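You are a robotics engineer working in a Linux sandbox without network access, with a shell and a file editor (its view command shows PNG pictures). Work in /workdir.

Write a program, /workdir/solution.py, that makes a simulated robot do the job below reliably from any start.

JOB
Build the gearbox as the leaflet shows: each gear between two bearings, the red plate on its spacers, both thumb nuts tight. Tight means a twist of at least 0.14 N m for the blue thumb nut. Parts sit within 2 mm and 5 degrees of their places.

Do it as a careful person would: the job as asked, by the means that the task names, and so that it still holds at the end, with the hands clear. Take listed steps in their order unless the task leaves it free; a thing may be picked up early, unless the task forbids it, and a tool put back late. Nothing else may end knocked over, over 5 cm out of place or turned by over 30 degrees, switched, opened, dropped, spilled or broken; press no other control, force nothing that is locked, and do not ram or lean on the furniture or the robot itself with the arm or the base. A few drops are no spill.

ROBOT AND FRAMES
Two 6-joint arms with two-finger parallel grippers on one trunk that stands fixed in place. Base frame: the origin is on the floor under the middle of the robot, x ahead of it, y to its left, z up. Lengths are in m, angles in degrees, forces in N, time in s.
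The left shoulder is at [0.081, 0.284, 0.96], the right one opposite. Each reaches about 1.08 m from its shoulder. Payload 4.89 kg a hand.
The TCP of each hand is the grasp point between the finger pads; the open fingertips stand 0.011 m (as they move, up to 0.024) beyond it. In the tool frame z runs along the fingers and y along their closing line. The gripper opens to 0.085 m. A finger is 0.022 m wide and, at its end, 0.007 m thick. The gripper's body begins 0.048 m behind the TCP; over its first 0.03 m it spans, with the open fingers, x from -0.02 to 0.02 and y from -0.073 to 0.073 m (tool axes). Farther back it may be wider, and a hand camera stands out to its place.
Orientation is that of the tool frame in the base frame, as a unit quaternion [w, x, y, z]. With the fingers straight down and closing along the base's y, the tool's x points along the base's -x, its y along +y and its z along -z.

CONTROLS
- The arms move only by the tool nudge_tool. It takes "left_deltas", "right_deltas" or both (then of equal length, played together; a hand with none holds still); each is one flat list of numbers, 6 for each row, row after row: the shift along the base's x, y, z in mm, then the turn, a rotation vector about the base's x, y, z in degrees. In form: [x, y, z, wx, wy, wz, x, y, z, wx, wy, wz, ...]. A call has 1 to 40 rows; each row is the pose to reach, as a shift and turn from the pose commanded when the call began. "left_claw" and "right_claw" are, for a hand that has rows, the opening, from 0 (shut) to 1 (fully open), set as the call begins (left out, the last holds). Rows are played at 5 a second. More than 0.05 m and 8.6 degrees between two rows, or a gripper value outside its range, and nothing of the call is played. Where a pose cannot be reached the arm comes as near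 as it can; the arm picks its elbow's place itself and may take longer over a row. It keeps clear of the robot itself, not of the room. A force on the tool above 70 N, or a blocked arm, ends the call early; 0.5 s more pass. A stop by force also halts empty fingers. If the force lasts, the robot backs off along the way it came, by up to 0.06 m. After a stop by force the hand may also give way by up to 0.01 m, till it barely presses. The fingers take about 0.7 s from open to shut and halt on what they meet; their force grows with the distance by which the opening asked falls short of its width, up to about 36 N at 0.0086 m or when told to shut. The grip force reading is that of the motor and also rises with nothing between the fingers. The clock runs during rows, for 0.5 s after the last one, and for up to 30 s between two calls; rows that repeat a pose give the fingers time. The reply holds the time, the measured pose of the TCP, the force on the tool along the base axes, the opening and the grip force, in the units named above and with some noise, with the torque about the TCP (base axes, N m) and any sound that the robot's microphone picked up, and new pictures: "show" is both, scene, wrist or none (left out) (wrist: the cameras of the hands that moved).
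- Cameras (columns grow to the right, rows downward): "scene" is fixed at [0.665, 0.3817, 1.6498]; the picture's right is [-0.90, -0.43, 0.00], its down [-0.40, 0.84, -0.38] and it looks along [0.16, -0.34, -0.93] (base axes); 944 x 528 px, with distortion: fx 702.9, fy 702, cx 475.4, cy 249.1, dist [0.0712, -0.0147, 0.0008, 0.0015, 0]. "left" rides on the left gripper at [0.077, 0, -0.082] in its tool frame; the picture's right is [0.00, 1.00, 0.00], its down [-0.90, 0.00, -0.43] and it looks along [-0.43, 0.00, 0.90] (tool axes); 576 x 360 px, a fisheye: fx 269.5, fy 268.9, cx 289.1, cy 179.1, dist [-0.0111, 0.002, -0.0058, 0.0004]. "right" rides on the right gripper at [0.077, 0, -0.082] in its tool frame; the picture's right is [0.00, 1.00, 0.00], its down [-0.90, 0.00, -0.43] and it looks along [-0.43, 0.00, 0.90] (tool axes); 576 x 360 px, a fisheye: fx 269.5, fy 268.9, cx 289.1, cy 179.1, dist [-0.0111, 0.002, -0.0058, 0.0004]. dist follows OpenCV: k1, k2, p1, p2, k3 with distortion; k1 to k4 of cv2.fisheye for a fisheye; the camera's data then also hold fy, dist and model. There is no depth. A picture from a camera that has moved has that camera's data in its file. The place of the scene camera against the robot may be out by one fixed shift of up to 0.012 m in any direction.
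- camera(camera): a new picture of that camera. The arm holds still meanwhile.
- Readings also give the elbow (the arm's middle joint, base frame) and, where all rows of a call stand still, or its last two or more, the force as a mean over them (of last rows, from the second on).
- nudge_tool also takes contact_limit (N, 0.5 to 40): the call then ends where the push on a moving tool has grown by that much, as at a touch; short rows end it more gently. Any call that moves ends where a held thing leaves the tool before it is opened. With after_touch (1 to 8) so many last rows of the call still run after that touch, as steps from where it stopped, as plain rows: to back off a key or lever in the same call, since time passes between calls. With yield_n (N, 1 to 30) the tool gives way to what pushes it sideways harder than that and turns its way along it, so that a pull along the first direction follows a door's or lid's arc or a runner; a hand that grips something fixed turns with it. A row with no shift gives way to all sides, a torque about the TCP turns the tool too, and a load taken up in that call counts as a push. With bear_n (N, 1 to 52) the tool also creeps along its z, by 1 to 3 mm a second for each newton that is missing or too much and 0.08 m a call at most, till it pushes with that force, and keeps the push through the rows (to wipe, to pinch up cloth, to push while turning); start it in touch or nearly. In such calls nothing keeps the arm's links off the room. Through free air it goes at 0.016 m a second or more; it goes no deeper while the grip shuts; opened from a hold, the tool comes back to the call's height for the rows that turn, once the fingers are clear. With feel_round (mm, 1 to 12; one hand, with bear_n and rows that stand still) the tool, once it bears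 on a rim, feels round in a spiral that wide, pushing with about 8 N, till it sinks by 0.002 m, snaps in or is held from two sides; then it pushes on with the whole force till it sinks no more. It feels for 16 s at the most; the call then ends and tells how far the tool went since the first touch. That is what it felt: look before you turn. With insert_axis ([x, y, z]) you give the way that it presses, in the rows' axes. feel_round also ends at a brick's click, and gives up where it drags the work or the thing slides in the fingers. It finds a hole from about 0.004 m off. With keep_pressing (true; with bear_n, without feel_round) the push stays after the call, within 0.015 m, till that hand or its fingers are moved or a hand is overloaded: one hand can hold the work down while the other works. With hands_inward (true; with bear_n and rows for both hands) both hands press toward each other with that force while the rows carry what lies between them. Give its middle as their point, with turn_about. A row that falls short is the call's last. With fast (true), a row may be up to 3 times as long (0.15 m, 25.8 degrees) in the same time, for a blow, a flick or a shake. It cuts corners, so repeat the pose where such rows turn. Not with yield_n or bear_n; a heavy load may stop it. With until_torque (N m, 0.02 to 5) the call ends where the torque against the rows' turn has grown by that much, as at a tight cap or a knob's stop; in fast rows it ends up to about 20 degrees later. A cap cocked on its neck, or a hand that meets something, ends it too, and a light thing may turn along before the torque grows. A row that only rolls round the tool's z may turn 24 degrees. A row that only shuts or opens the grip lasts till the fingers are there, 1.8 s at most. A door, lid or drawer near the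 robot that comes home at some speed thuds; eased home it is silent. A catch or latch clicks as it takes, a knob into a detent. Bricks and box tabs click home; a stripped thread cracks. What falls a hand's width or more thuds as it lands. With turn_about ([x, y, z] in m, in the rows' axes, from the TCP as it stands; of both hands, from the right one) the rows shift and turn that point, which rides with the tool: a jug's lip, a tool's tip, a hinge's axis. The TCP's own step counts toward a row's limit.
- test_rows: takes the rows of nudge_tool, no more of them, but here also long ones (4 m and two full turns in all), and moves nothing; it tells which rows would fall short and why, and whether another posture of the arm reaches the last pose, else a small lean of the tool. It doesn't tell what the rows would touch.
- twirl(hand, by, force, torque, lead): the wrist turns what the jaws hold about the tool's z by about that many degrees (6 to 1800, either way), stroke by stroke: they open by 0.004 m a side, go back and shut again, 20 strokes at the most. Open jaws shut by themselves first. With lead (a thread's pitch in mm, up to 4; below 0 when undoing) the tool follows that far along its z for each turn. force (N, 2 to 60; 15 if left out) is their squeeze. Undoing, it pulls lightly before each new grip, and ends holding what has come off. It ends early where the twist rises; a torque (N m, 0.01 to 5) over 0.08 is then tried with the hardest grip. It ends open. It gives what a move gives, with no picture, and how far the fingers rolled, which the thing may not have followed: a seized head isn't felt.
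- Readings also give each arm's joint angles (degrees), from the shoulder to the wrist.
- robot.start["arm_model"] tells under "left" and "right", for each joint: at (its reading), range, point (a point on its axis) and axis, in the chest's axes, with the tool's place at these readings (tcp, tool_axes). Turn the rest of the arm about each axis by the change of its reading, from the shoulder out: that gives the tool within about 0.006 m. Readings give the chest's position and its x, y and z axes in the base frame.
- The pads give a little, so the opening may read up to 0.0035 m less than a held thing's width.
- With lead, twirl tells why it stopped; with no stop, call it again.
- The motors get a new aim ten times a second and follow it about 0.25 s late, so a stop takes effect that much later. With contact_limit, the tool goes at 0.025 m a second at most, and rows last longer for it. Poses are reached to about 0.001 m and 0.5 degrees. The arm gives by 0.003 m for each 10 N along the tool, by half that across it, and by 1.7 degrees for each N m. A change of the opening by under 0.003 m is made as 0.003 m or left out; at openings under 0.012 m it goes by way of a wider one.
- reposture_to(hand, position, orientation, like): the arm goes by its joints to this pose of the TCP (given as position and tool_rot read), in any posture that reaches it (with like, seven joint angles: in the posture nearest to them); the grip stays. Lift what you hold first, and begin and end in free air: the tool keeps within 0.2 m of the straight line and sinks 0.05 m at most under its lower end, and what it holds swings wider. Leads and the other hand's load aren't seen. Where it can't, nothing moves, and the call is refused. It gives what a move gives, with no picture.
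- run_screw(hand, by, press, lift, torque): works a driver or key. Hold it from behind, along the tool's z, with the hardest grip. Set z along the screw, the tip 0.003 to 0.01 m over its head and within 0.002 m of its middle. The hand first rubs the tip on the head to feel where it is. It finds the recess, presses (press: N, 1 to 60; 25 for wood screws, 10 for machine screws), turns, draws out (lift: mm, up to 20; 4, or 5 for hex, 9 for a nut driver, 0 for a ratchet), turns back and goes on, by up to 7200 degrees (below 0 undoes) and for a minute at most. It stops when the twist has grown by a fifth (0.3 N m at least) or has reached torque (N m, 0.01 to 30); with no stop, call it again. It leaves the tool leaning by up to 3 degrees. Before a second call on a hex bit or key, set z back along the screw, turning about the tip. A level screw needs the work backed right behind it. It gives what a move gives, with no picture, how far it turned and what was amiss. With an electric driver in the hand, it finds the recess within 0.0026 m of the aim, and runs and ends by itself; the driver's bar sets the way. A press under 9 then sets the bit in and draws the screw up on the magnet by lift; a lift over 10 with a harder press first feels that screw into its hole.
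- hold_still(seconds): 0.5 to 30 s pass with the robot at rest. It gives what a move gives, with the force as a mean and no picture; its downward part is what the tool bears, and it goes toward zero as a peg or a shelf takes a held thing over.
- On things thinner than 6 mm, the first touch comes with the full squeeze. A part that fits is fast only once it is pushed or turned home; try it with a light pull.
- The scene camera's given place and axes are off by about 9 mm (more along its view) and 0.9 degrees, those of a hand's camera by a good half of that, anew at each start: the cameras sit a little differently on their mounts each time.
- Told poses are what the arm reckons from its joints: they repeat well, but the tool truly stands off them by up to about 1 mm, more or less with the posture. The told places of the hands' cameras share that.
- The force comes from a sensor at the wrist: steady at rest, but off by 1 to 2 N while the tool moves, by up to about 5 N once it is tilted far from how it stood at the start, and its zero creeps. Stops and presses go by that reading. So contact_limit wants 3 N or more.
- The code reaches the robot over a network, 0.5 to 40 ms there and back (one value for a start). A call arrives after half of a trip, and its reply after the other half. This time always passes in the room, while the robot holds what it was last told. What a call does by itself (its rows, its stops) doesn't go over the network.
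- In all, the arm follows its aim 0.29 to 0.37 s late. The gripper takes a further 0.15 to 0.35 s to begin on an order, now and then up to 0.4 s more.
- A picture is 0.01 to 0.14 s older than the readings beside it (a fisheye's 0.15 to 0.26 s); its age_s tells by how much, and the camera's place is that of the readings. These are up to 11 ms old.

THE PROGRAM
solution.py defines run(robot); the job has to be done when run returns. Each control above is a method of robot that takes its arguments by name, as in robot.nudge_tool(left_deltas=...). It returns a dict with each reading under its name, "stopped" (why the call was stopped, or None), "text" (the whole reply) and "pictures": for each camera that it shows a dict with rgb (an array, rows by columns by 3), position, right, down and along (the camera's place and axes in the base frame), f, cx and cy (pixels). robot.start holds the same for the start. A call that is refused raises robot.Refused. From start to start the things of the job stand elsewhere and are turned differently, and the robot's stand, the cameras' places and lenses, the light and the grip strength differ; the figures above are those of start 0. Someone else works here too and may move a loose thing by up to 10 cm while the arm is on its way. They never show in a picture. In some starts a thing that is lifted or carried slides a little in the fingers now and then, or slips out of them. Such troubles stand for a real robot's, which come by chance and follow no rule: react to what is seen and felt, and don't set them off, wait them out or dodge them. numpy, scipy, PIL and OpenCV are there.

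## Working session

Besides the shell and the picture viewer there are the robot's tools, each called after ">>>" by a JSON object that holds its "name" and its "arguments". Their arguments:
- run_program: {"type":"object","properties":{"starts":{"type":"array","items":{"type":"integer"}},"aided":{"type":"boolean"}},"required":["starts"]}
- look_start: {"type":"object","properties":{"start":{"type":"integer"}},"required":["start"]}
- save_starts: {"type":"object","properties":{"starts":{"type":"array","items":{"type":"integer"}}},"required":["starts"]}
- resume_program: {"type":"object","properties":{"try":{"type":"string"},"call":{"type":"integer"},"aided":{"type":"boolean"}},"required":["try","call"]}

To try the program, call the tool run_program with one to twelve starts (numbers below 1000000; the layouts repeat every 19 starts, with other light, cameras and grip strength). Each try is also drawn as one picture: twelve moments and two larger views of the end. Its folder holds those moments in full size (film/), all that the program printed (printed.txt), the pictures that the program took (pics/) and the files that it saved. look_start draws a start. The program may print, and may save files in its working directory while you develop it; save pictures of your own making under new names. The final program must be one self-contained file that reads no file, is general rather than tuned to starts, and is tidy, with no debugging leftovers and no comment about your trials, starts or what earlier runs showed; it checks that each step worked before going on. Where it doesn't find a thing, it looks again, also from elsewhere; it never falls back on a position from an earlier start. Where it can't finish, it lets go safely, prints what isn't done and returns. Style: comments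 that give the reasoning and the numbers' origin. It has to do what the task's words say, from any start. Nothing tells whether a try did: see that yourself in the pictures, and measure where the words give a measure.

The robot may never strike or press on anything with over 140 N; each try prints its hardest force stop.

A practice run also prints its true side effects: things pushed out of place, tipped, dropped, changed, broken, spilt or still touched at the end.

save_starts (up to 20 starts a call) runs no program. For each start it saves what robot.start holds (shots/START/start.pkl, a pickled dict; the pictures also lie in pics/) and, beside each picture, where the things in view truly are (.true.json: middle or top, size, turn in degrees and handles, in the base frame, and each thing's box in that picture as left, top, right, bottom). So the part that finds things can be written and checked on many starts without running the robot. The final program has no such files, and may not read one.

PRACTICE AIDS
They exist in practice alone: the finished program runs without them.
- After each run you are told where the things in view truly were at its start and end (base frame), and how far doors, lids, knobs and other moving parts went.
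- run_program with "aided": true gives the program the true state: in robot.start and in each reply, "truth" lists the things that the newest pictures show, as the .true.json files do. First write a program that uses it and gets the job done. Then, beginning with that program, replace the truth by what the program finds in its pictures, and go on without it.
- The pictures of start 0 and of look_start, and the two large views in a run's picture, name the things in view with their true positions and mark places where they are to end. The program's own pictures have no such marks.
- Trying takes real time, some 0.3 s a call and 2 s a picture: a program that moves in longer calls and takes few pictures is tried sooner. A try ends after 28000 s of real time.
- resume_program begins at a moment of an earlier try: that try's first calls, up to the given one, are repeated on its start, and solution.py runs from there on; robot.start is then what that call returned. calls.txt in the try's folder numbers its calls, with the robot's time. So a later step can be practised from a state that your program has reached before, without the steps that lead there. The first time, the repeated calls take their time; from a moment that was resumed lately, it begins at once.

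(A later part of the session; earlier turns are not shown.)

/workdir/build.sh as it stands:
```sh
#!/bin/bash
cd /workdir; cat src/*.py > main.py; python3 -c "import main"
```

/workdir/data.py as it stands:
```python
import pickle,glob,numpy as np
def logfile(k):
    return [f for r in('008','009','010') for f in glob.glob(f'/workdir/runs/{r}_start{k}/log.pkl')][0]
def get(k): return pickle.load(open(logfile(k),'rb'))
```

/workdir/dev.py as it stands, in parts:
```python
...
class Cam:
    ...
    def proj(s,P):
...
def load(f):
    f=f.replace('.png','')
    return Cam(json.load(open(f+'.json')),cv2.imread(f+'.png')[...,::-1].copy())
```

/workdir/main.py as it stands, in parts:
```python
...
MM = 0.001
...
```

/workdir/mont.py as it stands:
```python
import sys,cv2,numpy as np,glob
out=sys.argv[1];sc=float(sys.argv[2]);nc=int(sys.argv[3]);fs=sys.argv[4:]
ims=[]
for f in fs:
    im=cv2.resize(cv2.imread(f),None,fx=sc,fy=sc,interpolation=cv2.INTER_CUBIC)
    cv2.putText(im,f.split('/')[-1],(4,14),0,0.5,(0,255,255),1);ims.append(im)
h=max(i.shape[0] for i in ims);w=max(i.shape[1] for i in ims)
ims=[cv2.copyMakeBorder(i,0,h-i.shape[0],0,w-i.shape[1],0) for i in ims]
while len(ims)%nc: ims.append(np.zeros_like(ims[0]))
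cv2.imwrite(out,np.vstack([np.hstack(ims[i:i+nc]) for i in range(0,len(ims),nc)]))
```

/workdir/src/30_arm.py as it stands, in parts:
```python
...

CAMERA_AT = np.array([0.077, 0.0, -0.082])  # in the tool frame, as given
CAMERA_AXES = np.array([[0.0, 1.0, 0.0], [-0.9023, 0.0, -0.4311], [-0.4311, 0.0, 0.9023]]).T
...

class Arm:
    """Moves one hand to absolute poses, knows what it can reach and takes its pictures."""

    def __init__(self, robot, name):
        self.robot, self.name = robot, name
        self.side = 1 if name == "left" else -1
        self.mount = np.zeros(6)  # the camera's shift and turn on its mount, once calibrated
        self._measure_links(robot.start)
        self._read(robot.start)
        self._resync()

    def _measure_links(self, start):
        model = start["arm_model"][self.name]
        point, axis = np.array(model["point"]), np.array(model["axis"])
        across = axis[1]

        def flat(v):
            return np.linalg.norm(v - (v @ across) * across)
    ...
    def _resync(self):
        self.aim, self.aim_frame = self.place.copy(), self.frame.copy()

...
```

View /workdir/v/ov.png

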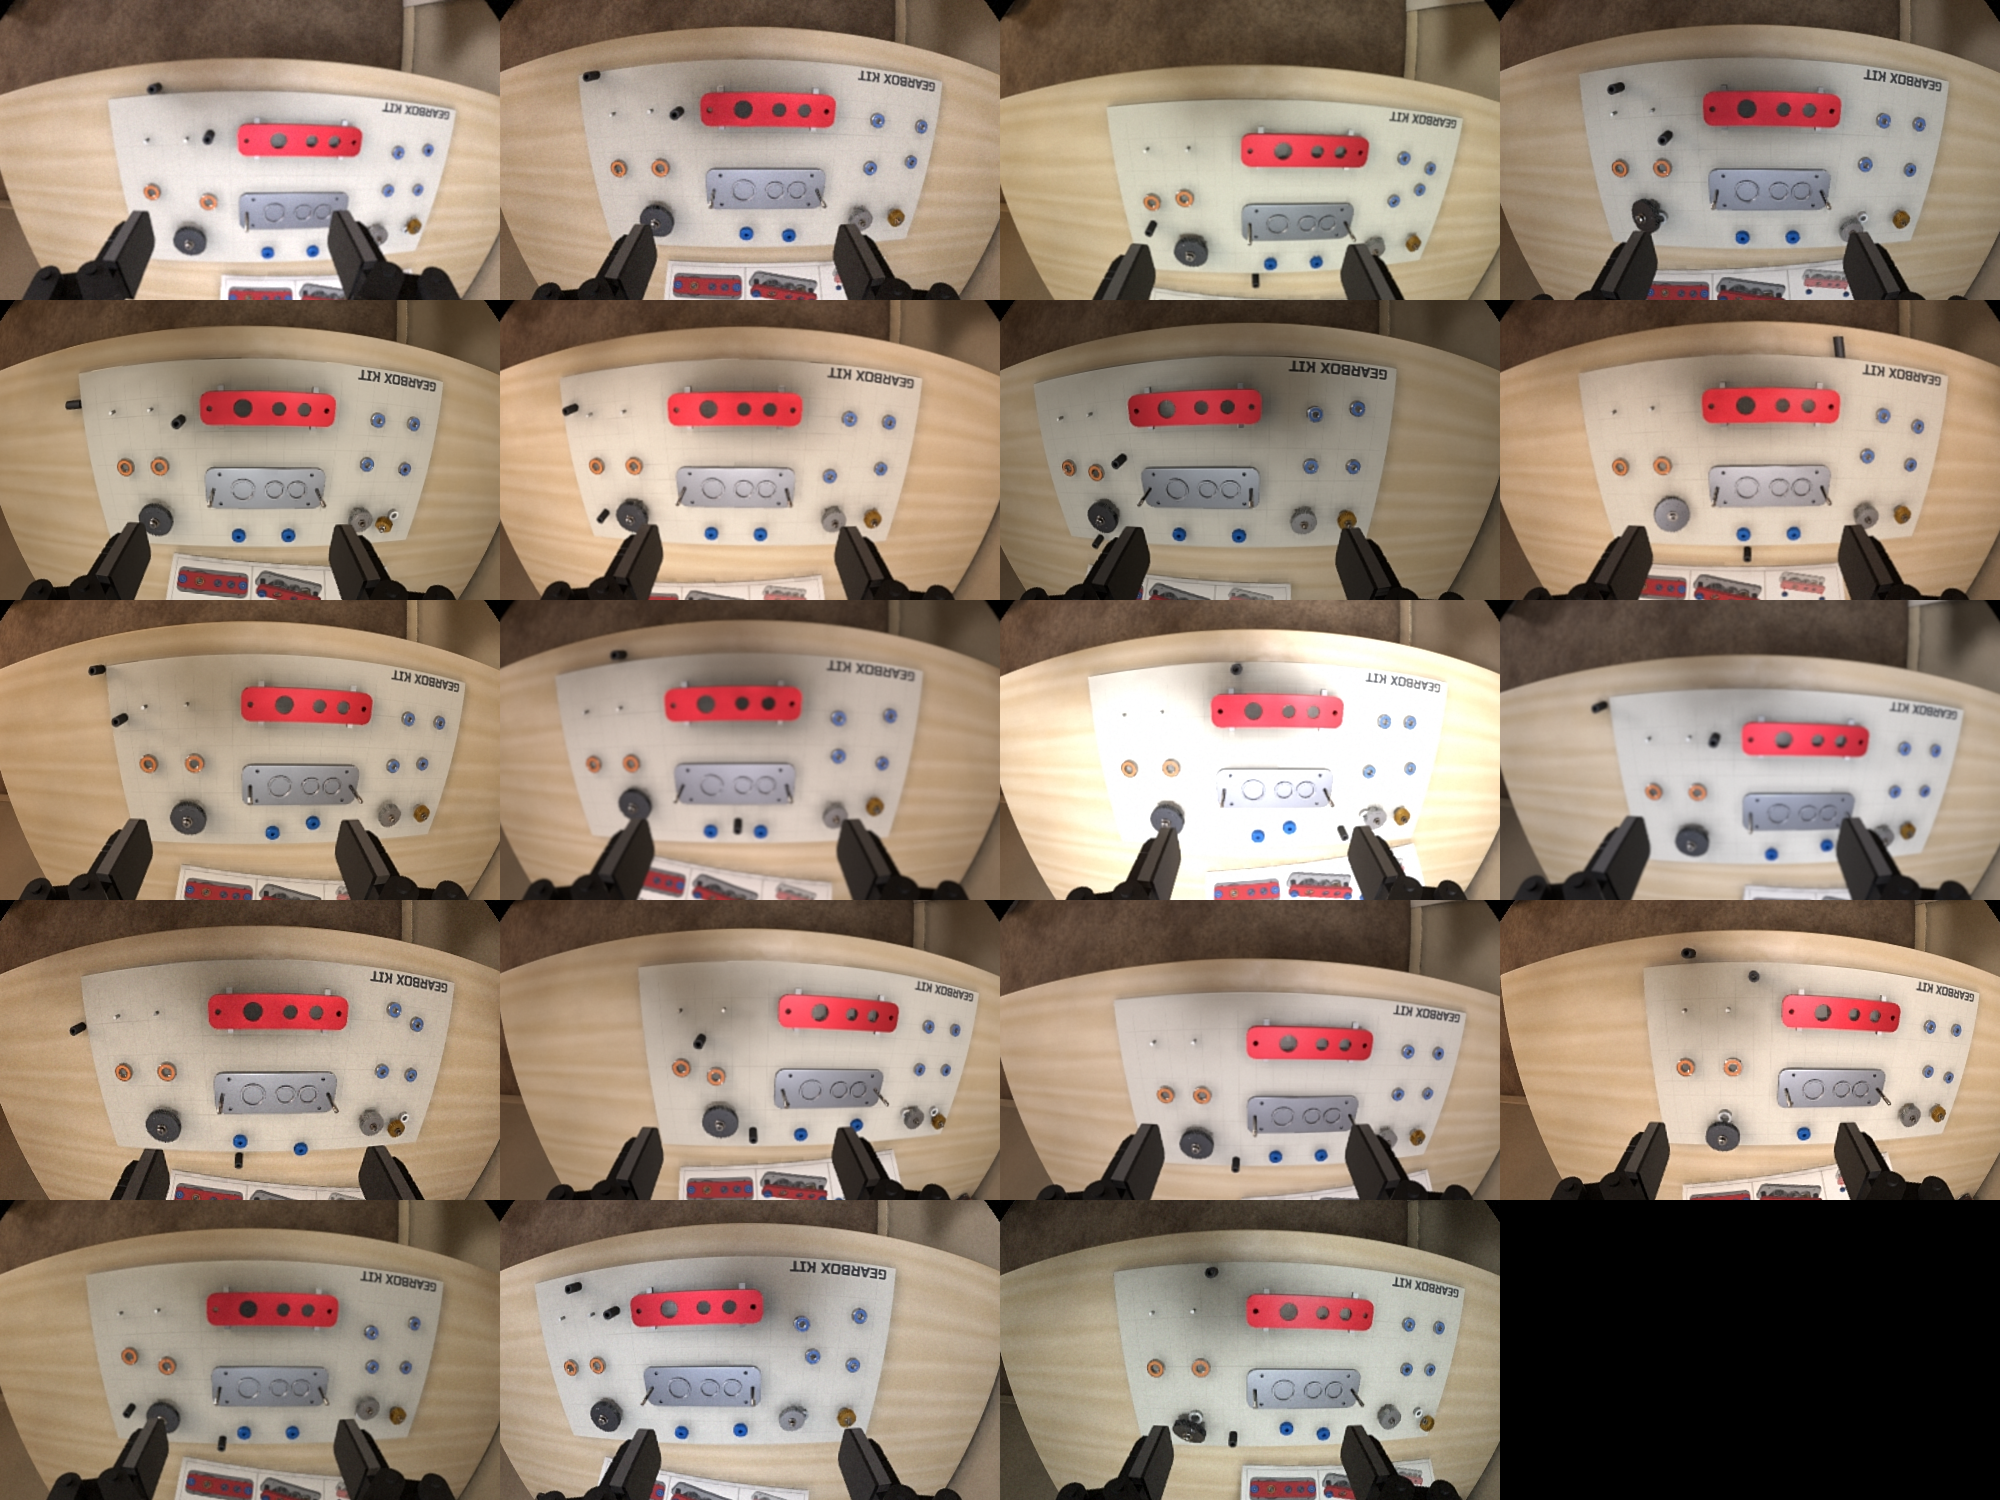

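```bash
cd /workdir; python3 mont.py v/m10.png 0.7 5 $(ls runs/009_start10/pics/*.png | grep -v 000_); python3 mont.py v/m11.png 0.7 5 $(ls runs/010_start11/pics/*.png | grep -v 000_)
```

```text
(no output)
```

View /workdir/v/m10.png

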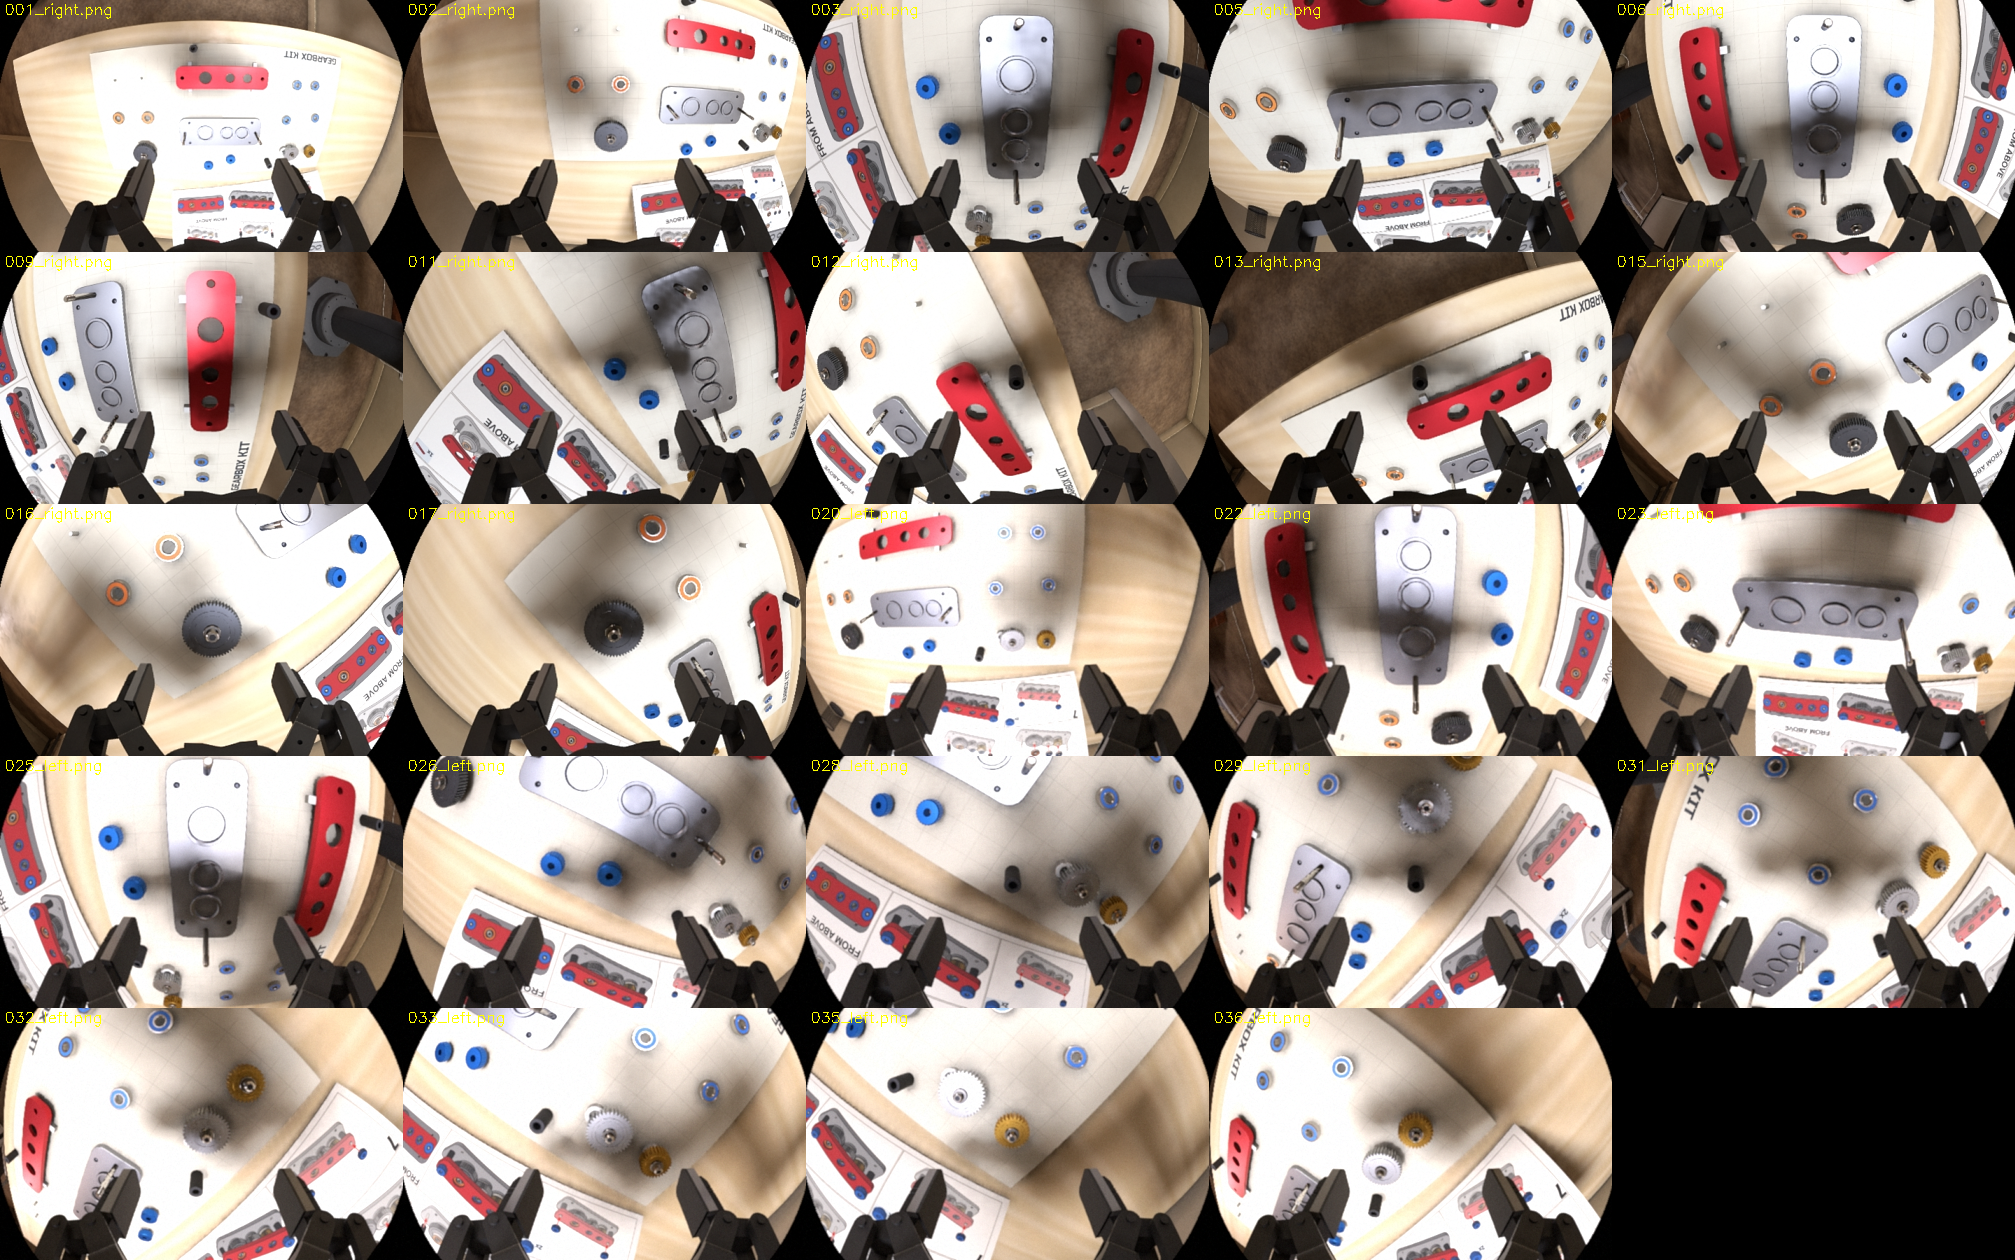

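View /workdir/v/m11.png

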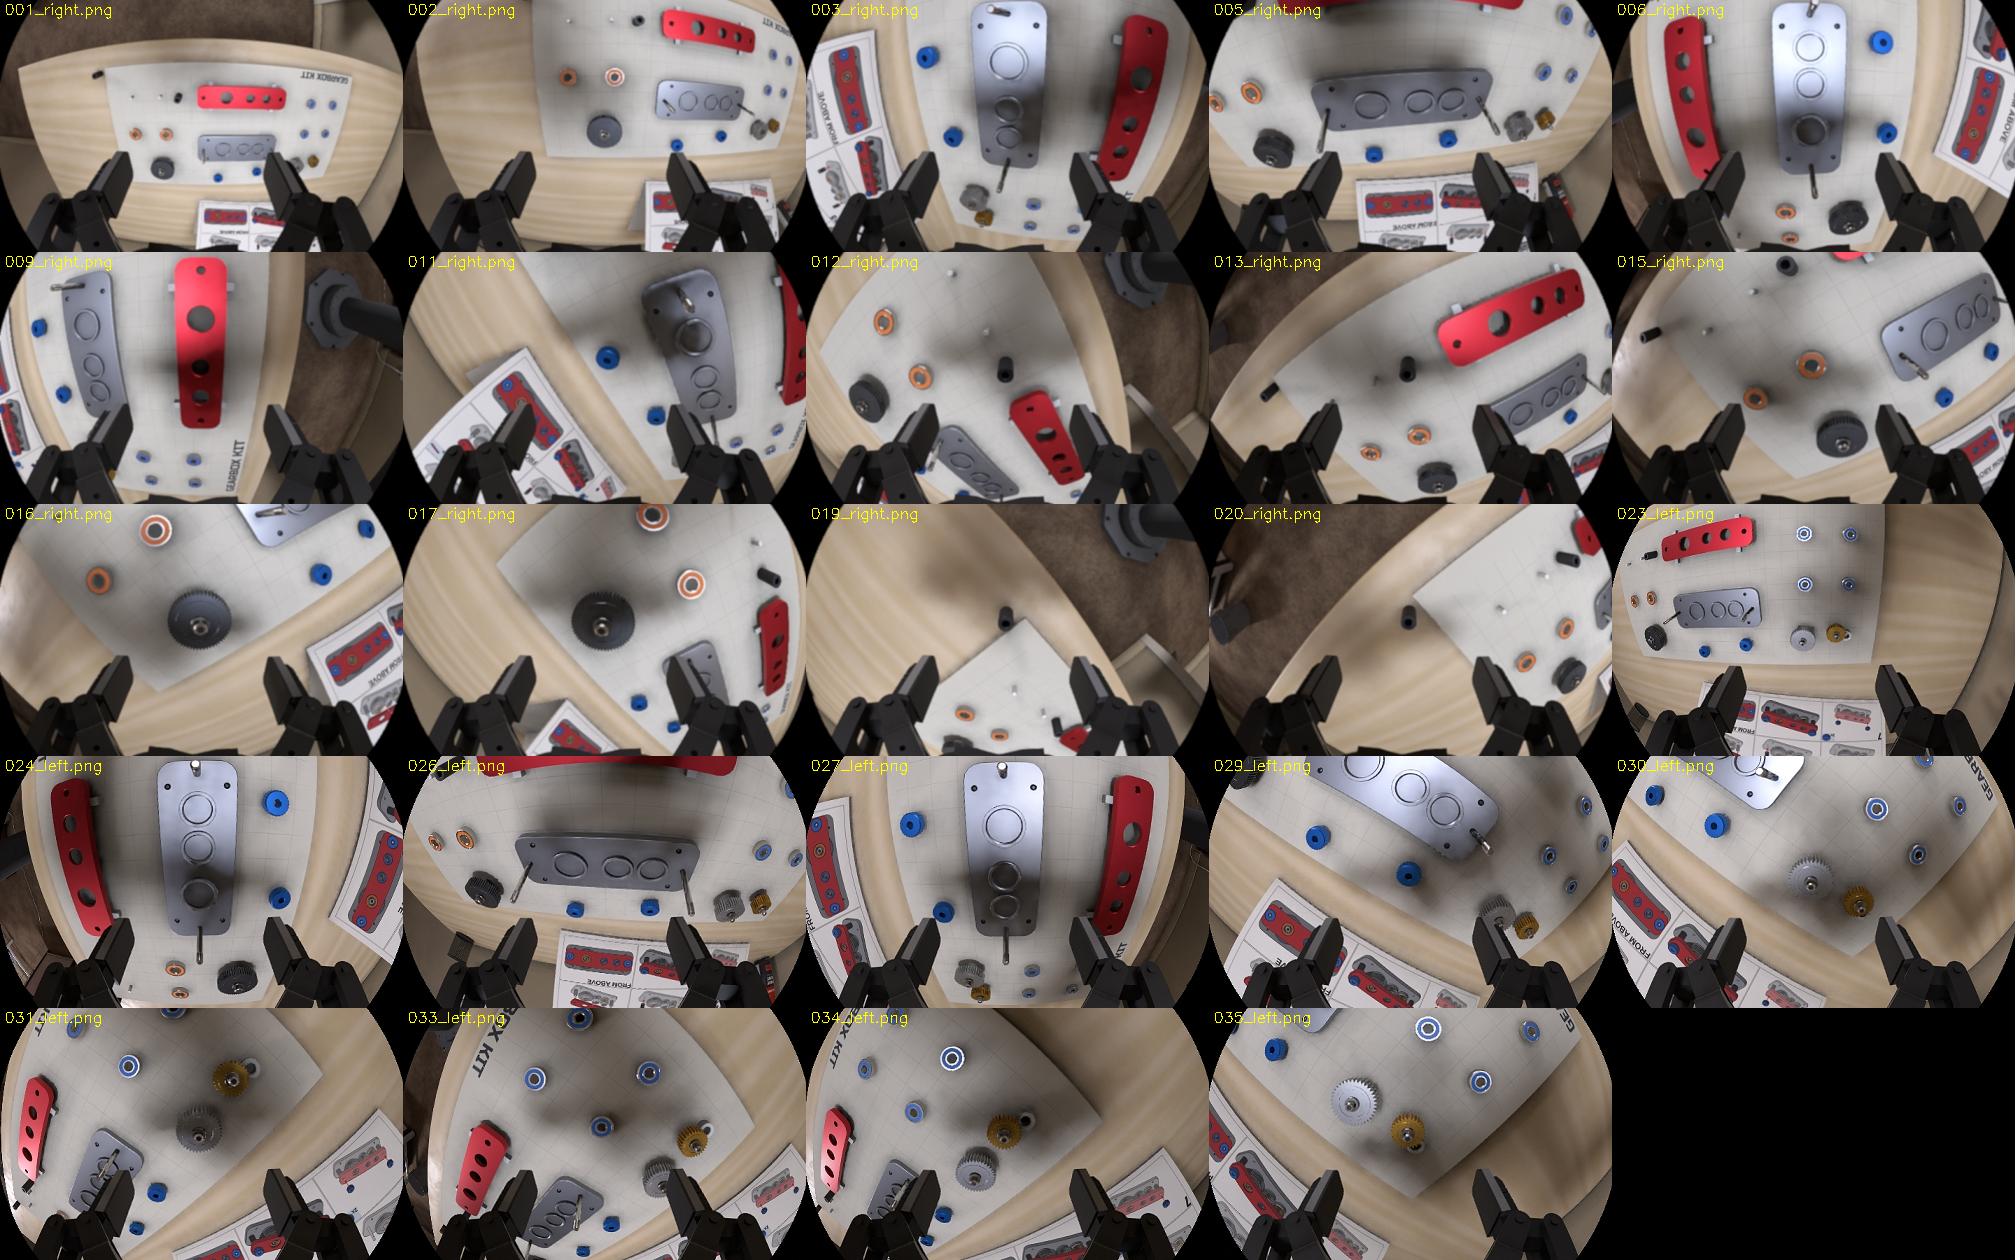

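```bash
cd /workdir; cat cal2.py | head -70; python3 - <<'E'
import data,numpy as np,cv2,dev
rows=[]
for nm in ['small sealed','large sealed','blue thumb','spacer','small gear','medium gear','large gear']:
    ims=[]
    for k in [1,2,3,4,5,7,10,13,16,18]:
        T,b,L=data.get(k)
        r=[r for r in L if isinstance(r['tag'],tuple) and nm in r['tag'][0]][0]
        c=dev.Cam(r['picture'],r['picture']['rgb']);u,v=c.proj(r['tag'][1]);h=55 if nm=='large gear' else 40
        im=cv2.getRectSubPix(c.rgb[...,::-1].copy(),(2*h,2*h),(float(u),float(v)))
        ims.append(cv2.resize(im,(200,200),interpolation=cv2.INTER_CUBIC))
    rows.append(np.hstack(ims))
cv2.imwrite('v/crops.png',np.vstack(rows))
E
```

```text
import pickle,sys,copy
from dev import *
from scipy.optimize import least_squares
from scipy import ndimage as ndi
L=pickle.load(open('runs/003_start1/log.pkl','rb'));res=pickle.load(open('cal1.pkl','rb'))
def moved(c,x):
    d=copy.copy(c);d.p=c.p+c.R@x[:3]*1e-3;d.R=c.R@Rot.from_rotvec(np.radians(x[3:6])).as_matrix();return d
V={h:[moved(Cam(o['pictures'][h],o['pictures'][h]['rgb']),res[h]) for o in L if h in o['pictures'] and 't' in o] for h in res}
C={'right':np.array([824.49,0.91,756.5])*1e-3,'left':np.array([824.7,0.33,757.4])*1e-3}
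yaw=np.radians(0.3);RB=Rot.from_euler('z',yaw).as_matrix()
def plane(c,o,u,v,nu,nv,res):
    a,b=np.meshgrid(np.arange(-nv,nv+1)*res,np.arange(-nu,nu+1)*res,indexing='ij')
    P=o+b[...,None]*u+a[...,None]*v
    uv=c.proj(P).astype(np.float32)
    return cv2.remap(c.rgb,uv[...,0],uv[...,1],cv2.INTER_CUBIC)
if __name__=='__main__':
    out=[]
    for dz in(-0.001,0.001,0.003,0.005):
        acc=0;n=0
        for h in V:
            for i,c in enumerate(V[h]):
                if h=='left' and i in(8,13):continue
                g=plane(c,C[h]+[0,0,dz],-RB[:,1],-RB[:,0],760,200,0.000125).astype(np.float32).mean(2)
                g=np.log(g+10);acc=acc+np.hypot(ndi.gaussian_filter(g,2,order=(0,1)),ndi.gaussian_filter(g,2,order=(1,0)));n+=1
        out.append(np.clip(acc/n*6000,0,255))
    cv2.imwrite('v/a.png',np.vstack(out))
```

View /workdir/v/crops.png

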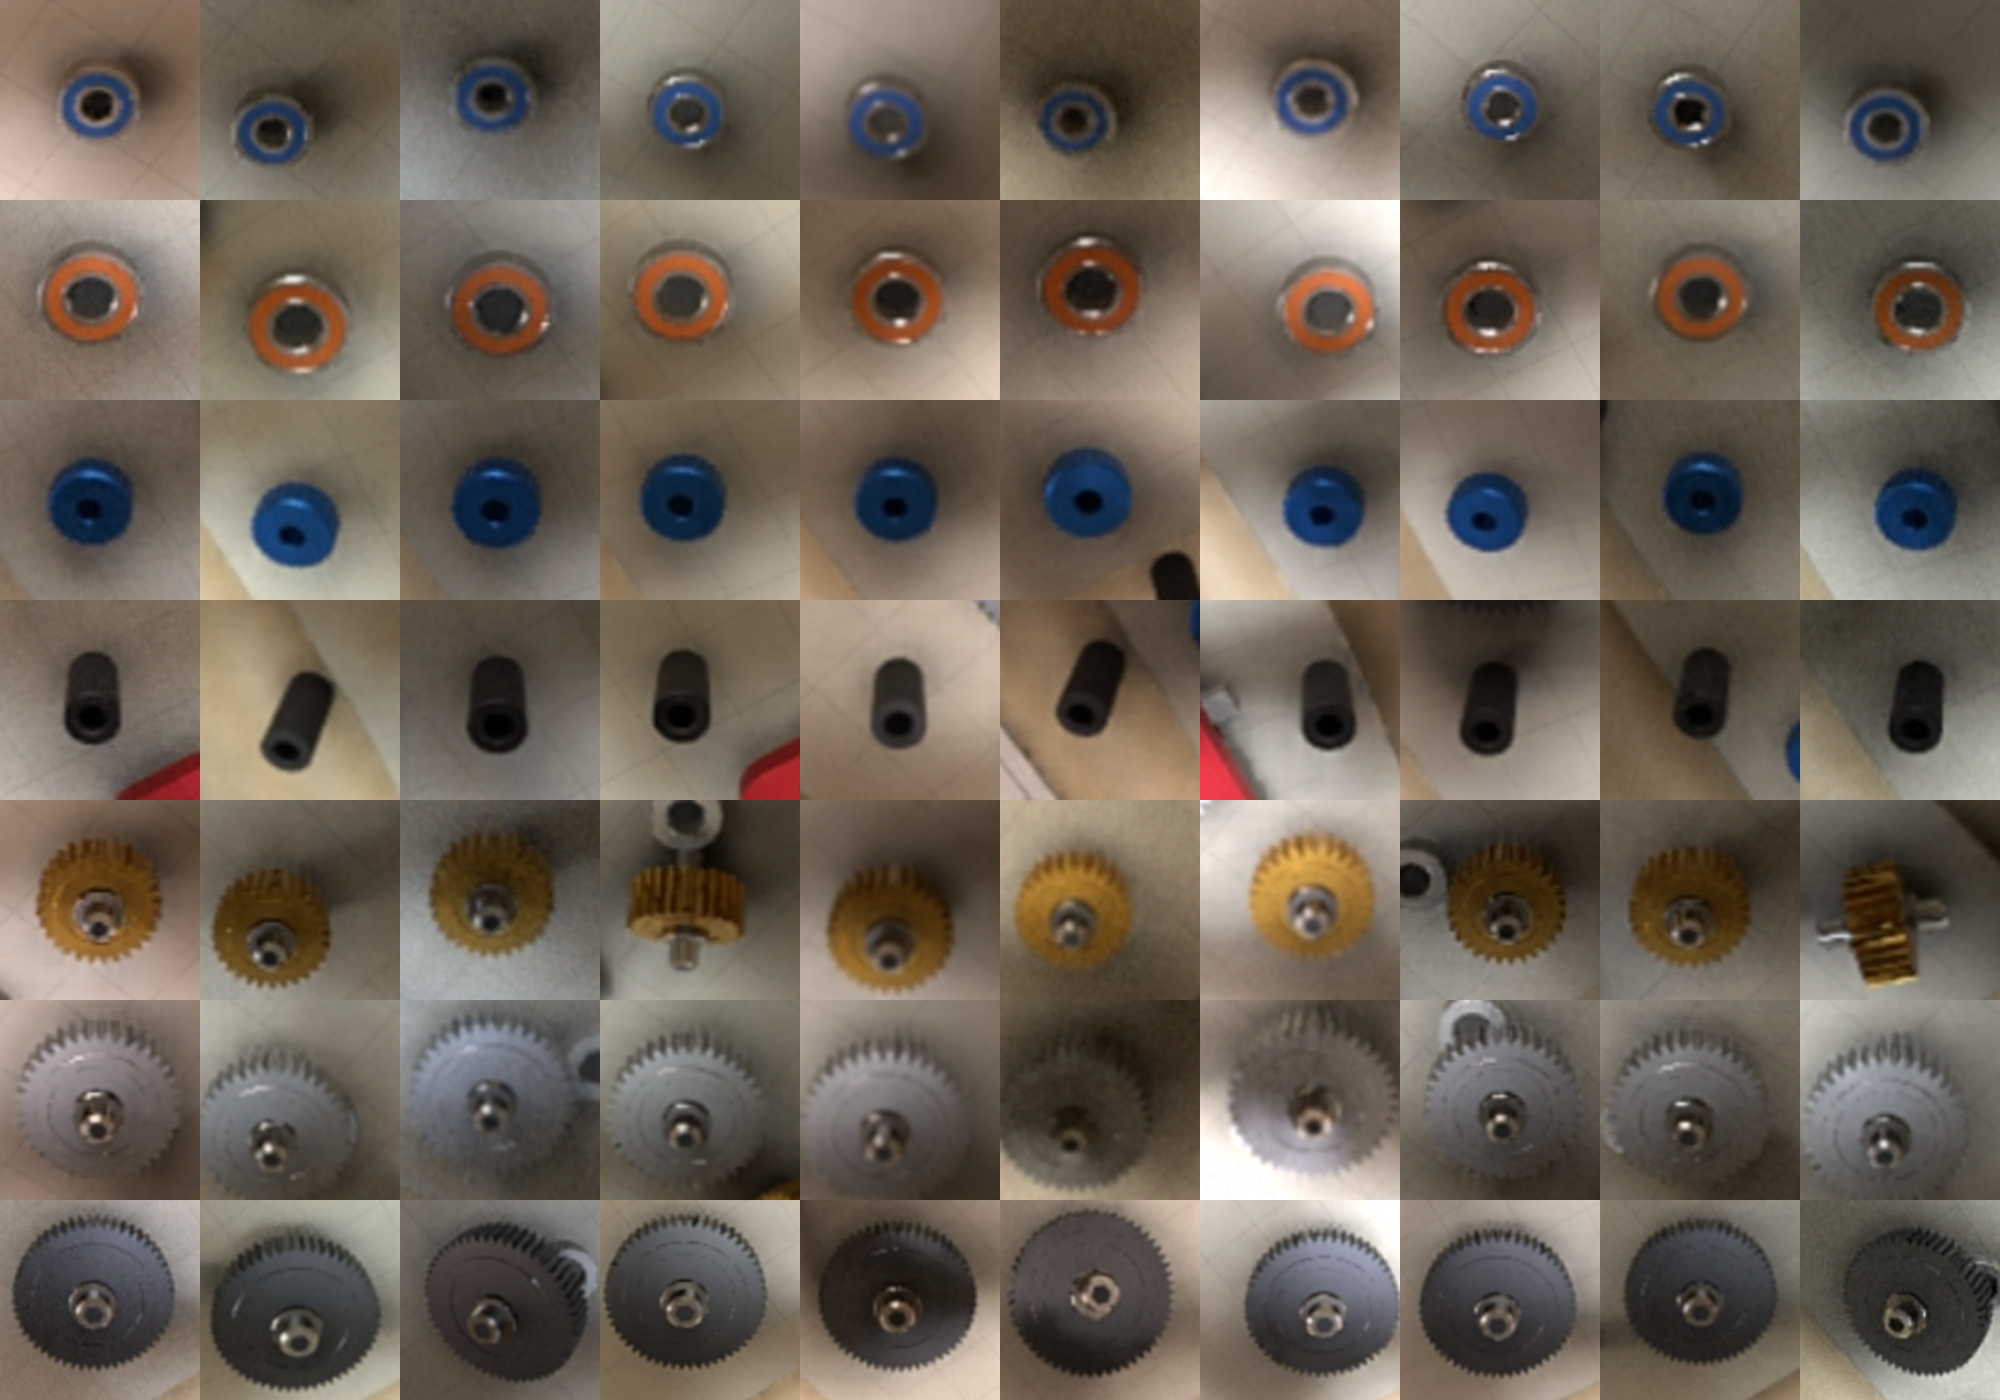

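```bash
cd /workdir
cat > src/10_view.py <<'E'
# ---------------------------------------------------------------- the gripper's shape

FULL_OPENING = 0.085


def tip_reach(opening):
    """How far the fingertips stand beyond the TCP: they swing on a linkage (touched on a table)."""
    return np.interp(opening, [0.0, 0.012, 0.025, 0.038, 0.051, 0.064, 0.085],
                     [0.0244, 0.0245, 0.024, 0.0229, 0.0208, 0.018, 0.0111])


def finger_blocks(opening):
    """Convex pieces of both fingers in the tool frame, each as two rectangles of four corners."""
    gap, tip = opening / 2 / MM, tip_reach(opening) / MM
    # half width, inner y, outer y, z (mm): the thin end, the pad behind it, the linkage
    pieces = [((11, gap, gap + 7, tip), (11, gap, gap + 7.5, tip - 6)),
              ((11, gap, gap + 14, tip - 7), (11, gap, gap + 15, tip - 38)),
              ((20, gap - 1, gap + 30, tip - 40), (20, 4, 64 + gap / 4, -55))]
    return MM * np.array([[[(sx * half, side * y, z) for sx in (-1, 1) for y in (inner, outer)]
                           for half, inner, outer, z in piece]
                          for piece in pieces for side in (-1, 1)])


# ---------------------------------------------------------------- pictures

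class View:
    """One picture of a hand camera.  Its pose follows from the tool's pose and the arm's mount."""

    def __init__(self, picture, arm):
        self.rgb, self.lens, self.arm = picture["rgb"], picture, arm
        self.tool, self.frame = arm.place, arm.frame
        self.clear = self._clear_of_fingers(arm.opening)

    @property
    def eye(self):
        return self.tool + self.frame @ self.arm.camera_at

    def project(self, points):
        """Pixels of points in the base frame, by OpenCV's fisheye model."""
        seen = (points - self.eye) @ (self.frame @ self.arm.camera_axes)
        off_axis = np.hypot(seen[..., 0], seen[..., 1]) + 1e-12
        angle = np.minimum(np.arctan2(off_axis, seen[..., 2]), 1.5)
        bent = angle * np.polyval(np.r_[self.lens["dist"][::-1], 1.0], angle * angle) / off_axis
        return np.stack([seen[..., 0] * bent * self.lens["f"] + self.lens["cx"],
                         seen[..., 1] * bent * self.lens["fy"] + self.lens["cy"]], -1)

    def _clear_of_fingers(self, opening):
        """Mask of the pixels that show the scene: inside the lens circle and off the fingers."""
        clear = np.zeros(self.rgb.shape[:2], np.uint8)
        cv2.circle(clear, (int(self.lens["cx"]), int(self.lens["cy"])), int(1.03 * self.lens["f"]), 1, -1)
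        clear[[0, -1]] = 0
        for block in finger_blocks(opening):
            corners = self.project(self.tool + block.reshape(-1, 3) @ self.frame.T)
            cv2.fillConvexPoly(clear, cv2.convexHull(np.int32(np.round(corners))), 0)
        return cv2.erode(clear, np.ones((5, 5), np.uint8))

    def shows(self, points):
        return sample(self.clear, self.project(points)) > 0


def sample(image, pixels):
    """Bilinear values at an array of pixels; zero outside the image."""
    flat = np.float32(pixels).reshape(-1, 2)
    rows = np.resize(flat, (-(-len(flat) // 4096), 4096, 2))  # remap wants a picture-shaped map
    values = cv2.remap(image, rows, None, cv2.INTER_LINEAR)
    return values.reshape(-1, *image.shape[2:])[:len(flat)].reshape(pixels.shape[:-1] + image.shape[2:])


E
cat > data.py <<'E'
import pickle,glob,numpy as np,cv2
def logfile(k):
    return [f for r in('008','009','010') for f in glob.glob(f'/workdir/runs/{r}_start{k}/log.pkl')][0]
def get(k): return pickle.load(open(logfile(k),'rb'))
class FA: pass
def views(k,M,mounts=None):
    """dataset as Views; mounts: {hand:(at,axes)}"""
    T,b,L=get(k);arms={};out=[]
    for r in L:
        h=r['hand'];p=r['picture']
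        if h not in arms:
            a=arms[h]=FA();a.name=h
            u,_,vt=np.linalg.svd(r['frame'].T@np.array([p['right'],p['down'],p['along']]).T)
            a.camera_axes=u@vt;a.camera_at=r['frame'].T@(p['position']-r['place'])
            if mounts: a.camera_at,a.camera_axes=mounts[h]
        a=arms[h];a.place,a.frame,a.opening=r['place'],r['frame'],r['opening']
        v=M.View(p,a);v.tag=r['tag'];v.hand=h;out.append(v)
    return T,b,out,arms
def sheet(ims,nc,out):
    h=max(i.shape[0] for i in ims);w=max(i.shape[1] for i in ims)
    ims=[cv2.copyMakeBorder(i,0,h-i.shape[0],0,w-i.shape[1],0) for i in ims]
    while len(ims)%nc: ims.append(np.zeros_like(ims[0]))
    cv2.imwrite(out,np.vstack([np.hstack(ims[i:i+nc]) for i in range(0,len(ims),nc)])[...,::-1])
E
python3 - <<'E'
import re
s=open('/workdir/src/30_arm.py').read()
a=s.index('CAMERA_AT');b=s.index('class Arm')
s=s[:a]+s[b:]
s=s.replace('''        self.mount = np.zeros(6)  # the camera's shift and turn on its mount, once calibrated
''','').replace('''        self._resync()

    def _measure_links''','''        self._resync()
        # The camera in the tool frame: as told for now, calibrated later.
        told = robot.start["pictures"][name]
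        axes = self.frame.T @ np.array([told["right"], told["down"], told["along"]]).T
        self.camera_axes = Rotation.from_matrix(axes).as_matrix()
        self.camera_at = self.frame.T @ (np.array(told["position"]) - self.place)

    def _measure_links''')
open('/workdir/src/30_arm.py','w').write(s)
E
./build.sh; python3 - <<'E'
import data,main as M,numpy as np,cv2
ims=[]
for k in (1,11,10):
    T,b,V,arms=data.views(k,M)
    print(k,arms['left'].camera_at,arms['right'].camera_at)
    v=V[3];im=np.uint8(255*(v.rgb/255.)**0.5);im[...,0][v.clear==0]+=40;ims.append(im)
data.sheet(ims,3,'v/a.png')
E
ls runs/006_start1/pics | tr '\n' ' ' | head -c 1500; ls runs/004_start1 runs/005_start1/pics | tr '\n' ' '
```

```text
1 [ 0.0771  0.0003 -0.082 ] [ 0.0773  0.0008 -0.0819]
11 [ 0.07686445  0.         -0.08214644] [ 0.076   0.0003 -0.0817]
10 [ 0.077  -0.0002 -0.082 ] [ 0.0765 -0.0004 -0.0816]
000_left.json 000_left.png 000_right.json 000_right.png 000_scene.json 000_scene.png 054_right.json 054_right.png 081_left.json 081_left.png 119_right.json 119_right.png 143_right.json 143_right.png 149_right.json 149_right.png 155_right.json 155_right.png 162_right.json 162_right.png runs/004_start1: calls.txt film film.png log.pkl pics printed.txt solution.py  runs/005_start1/pics: 000_left.json 000_left.png 000_right.json 000_right.png 000_scene.json 000_scene.png 006_right.json 006_right.png 010_left.json 010_left.png 024_right.json 024_right.png 028_left.json 028_left.png 043_left.json 043_left.png 047_right.json 047_right.png 060_left.json 060_left.png 065_right.json 065_right.png 
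```

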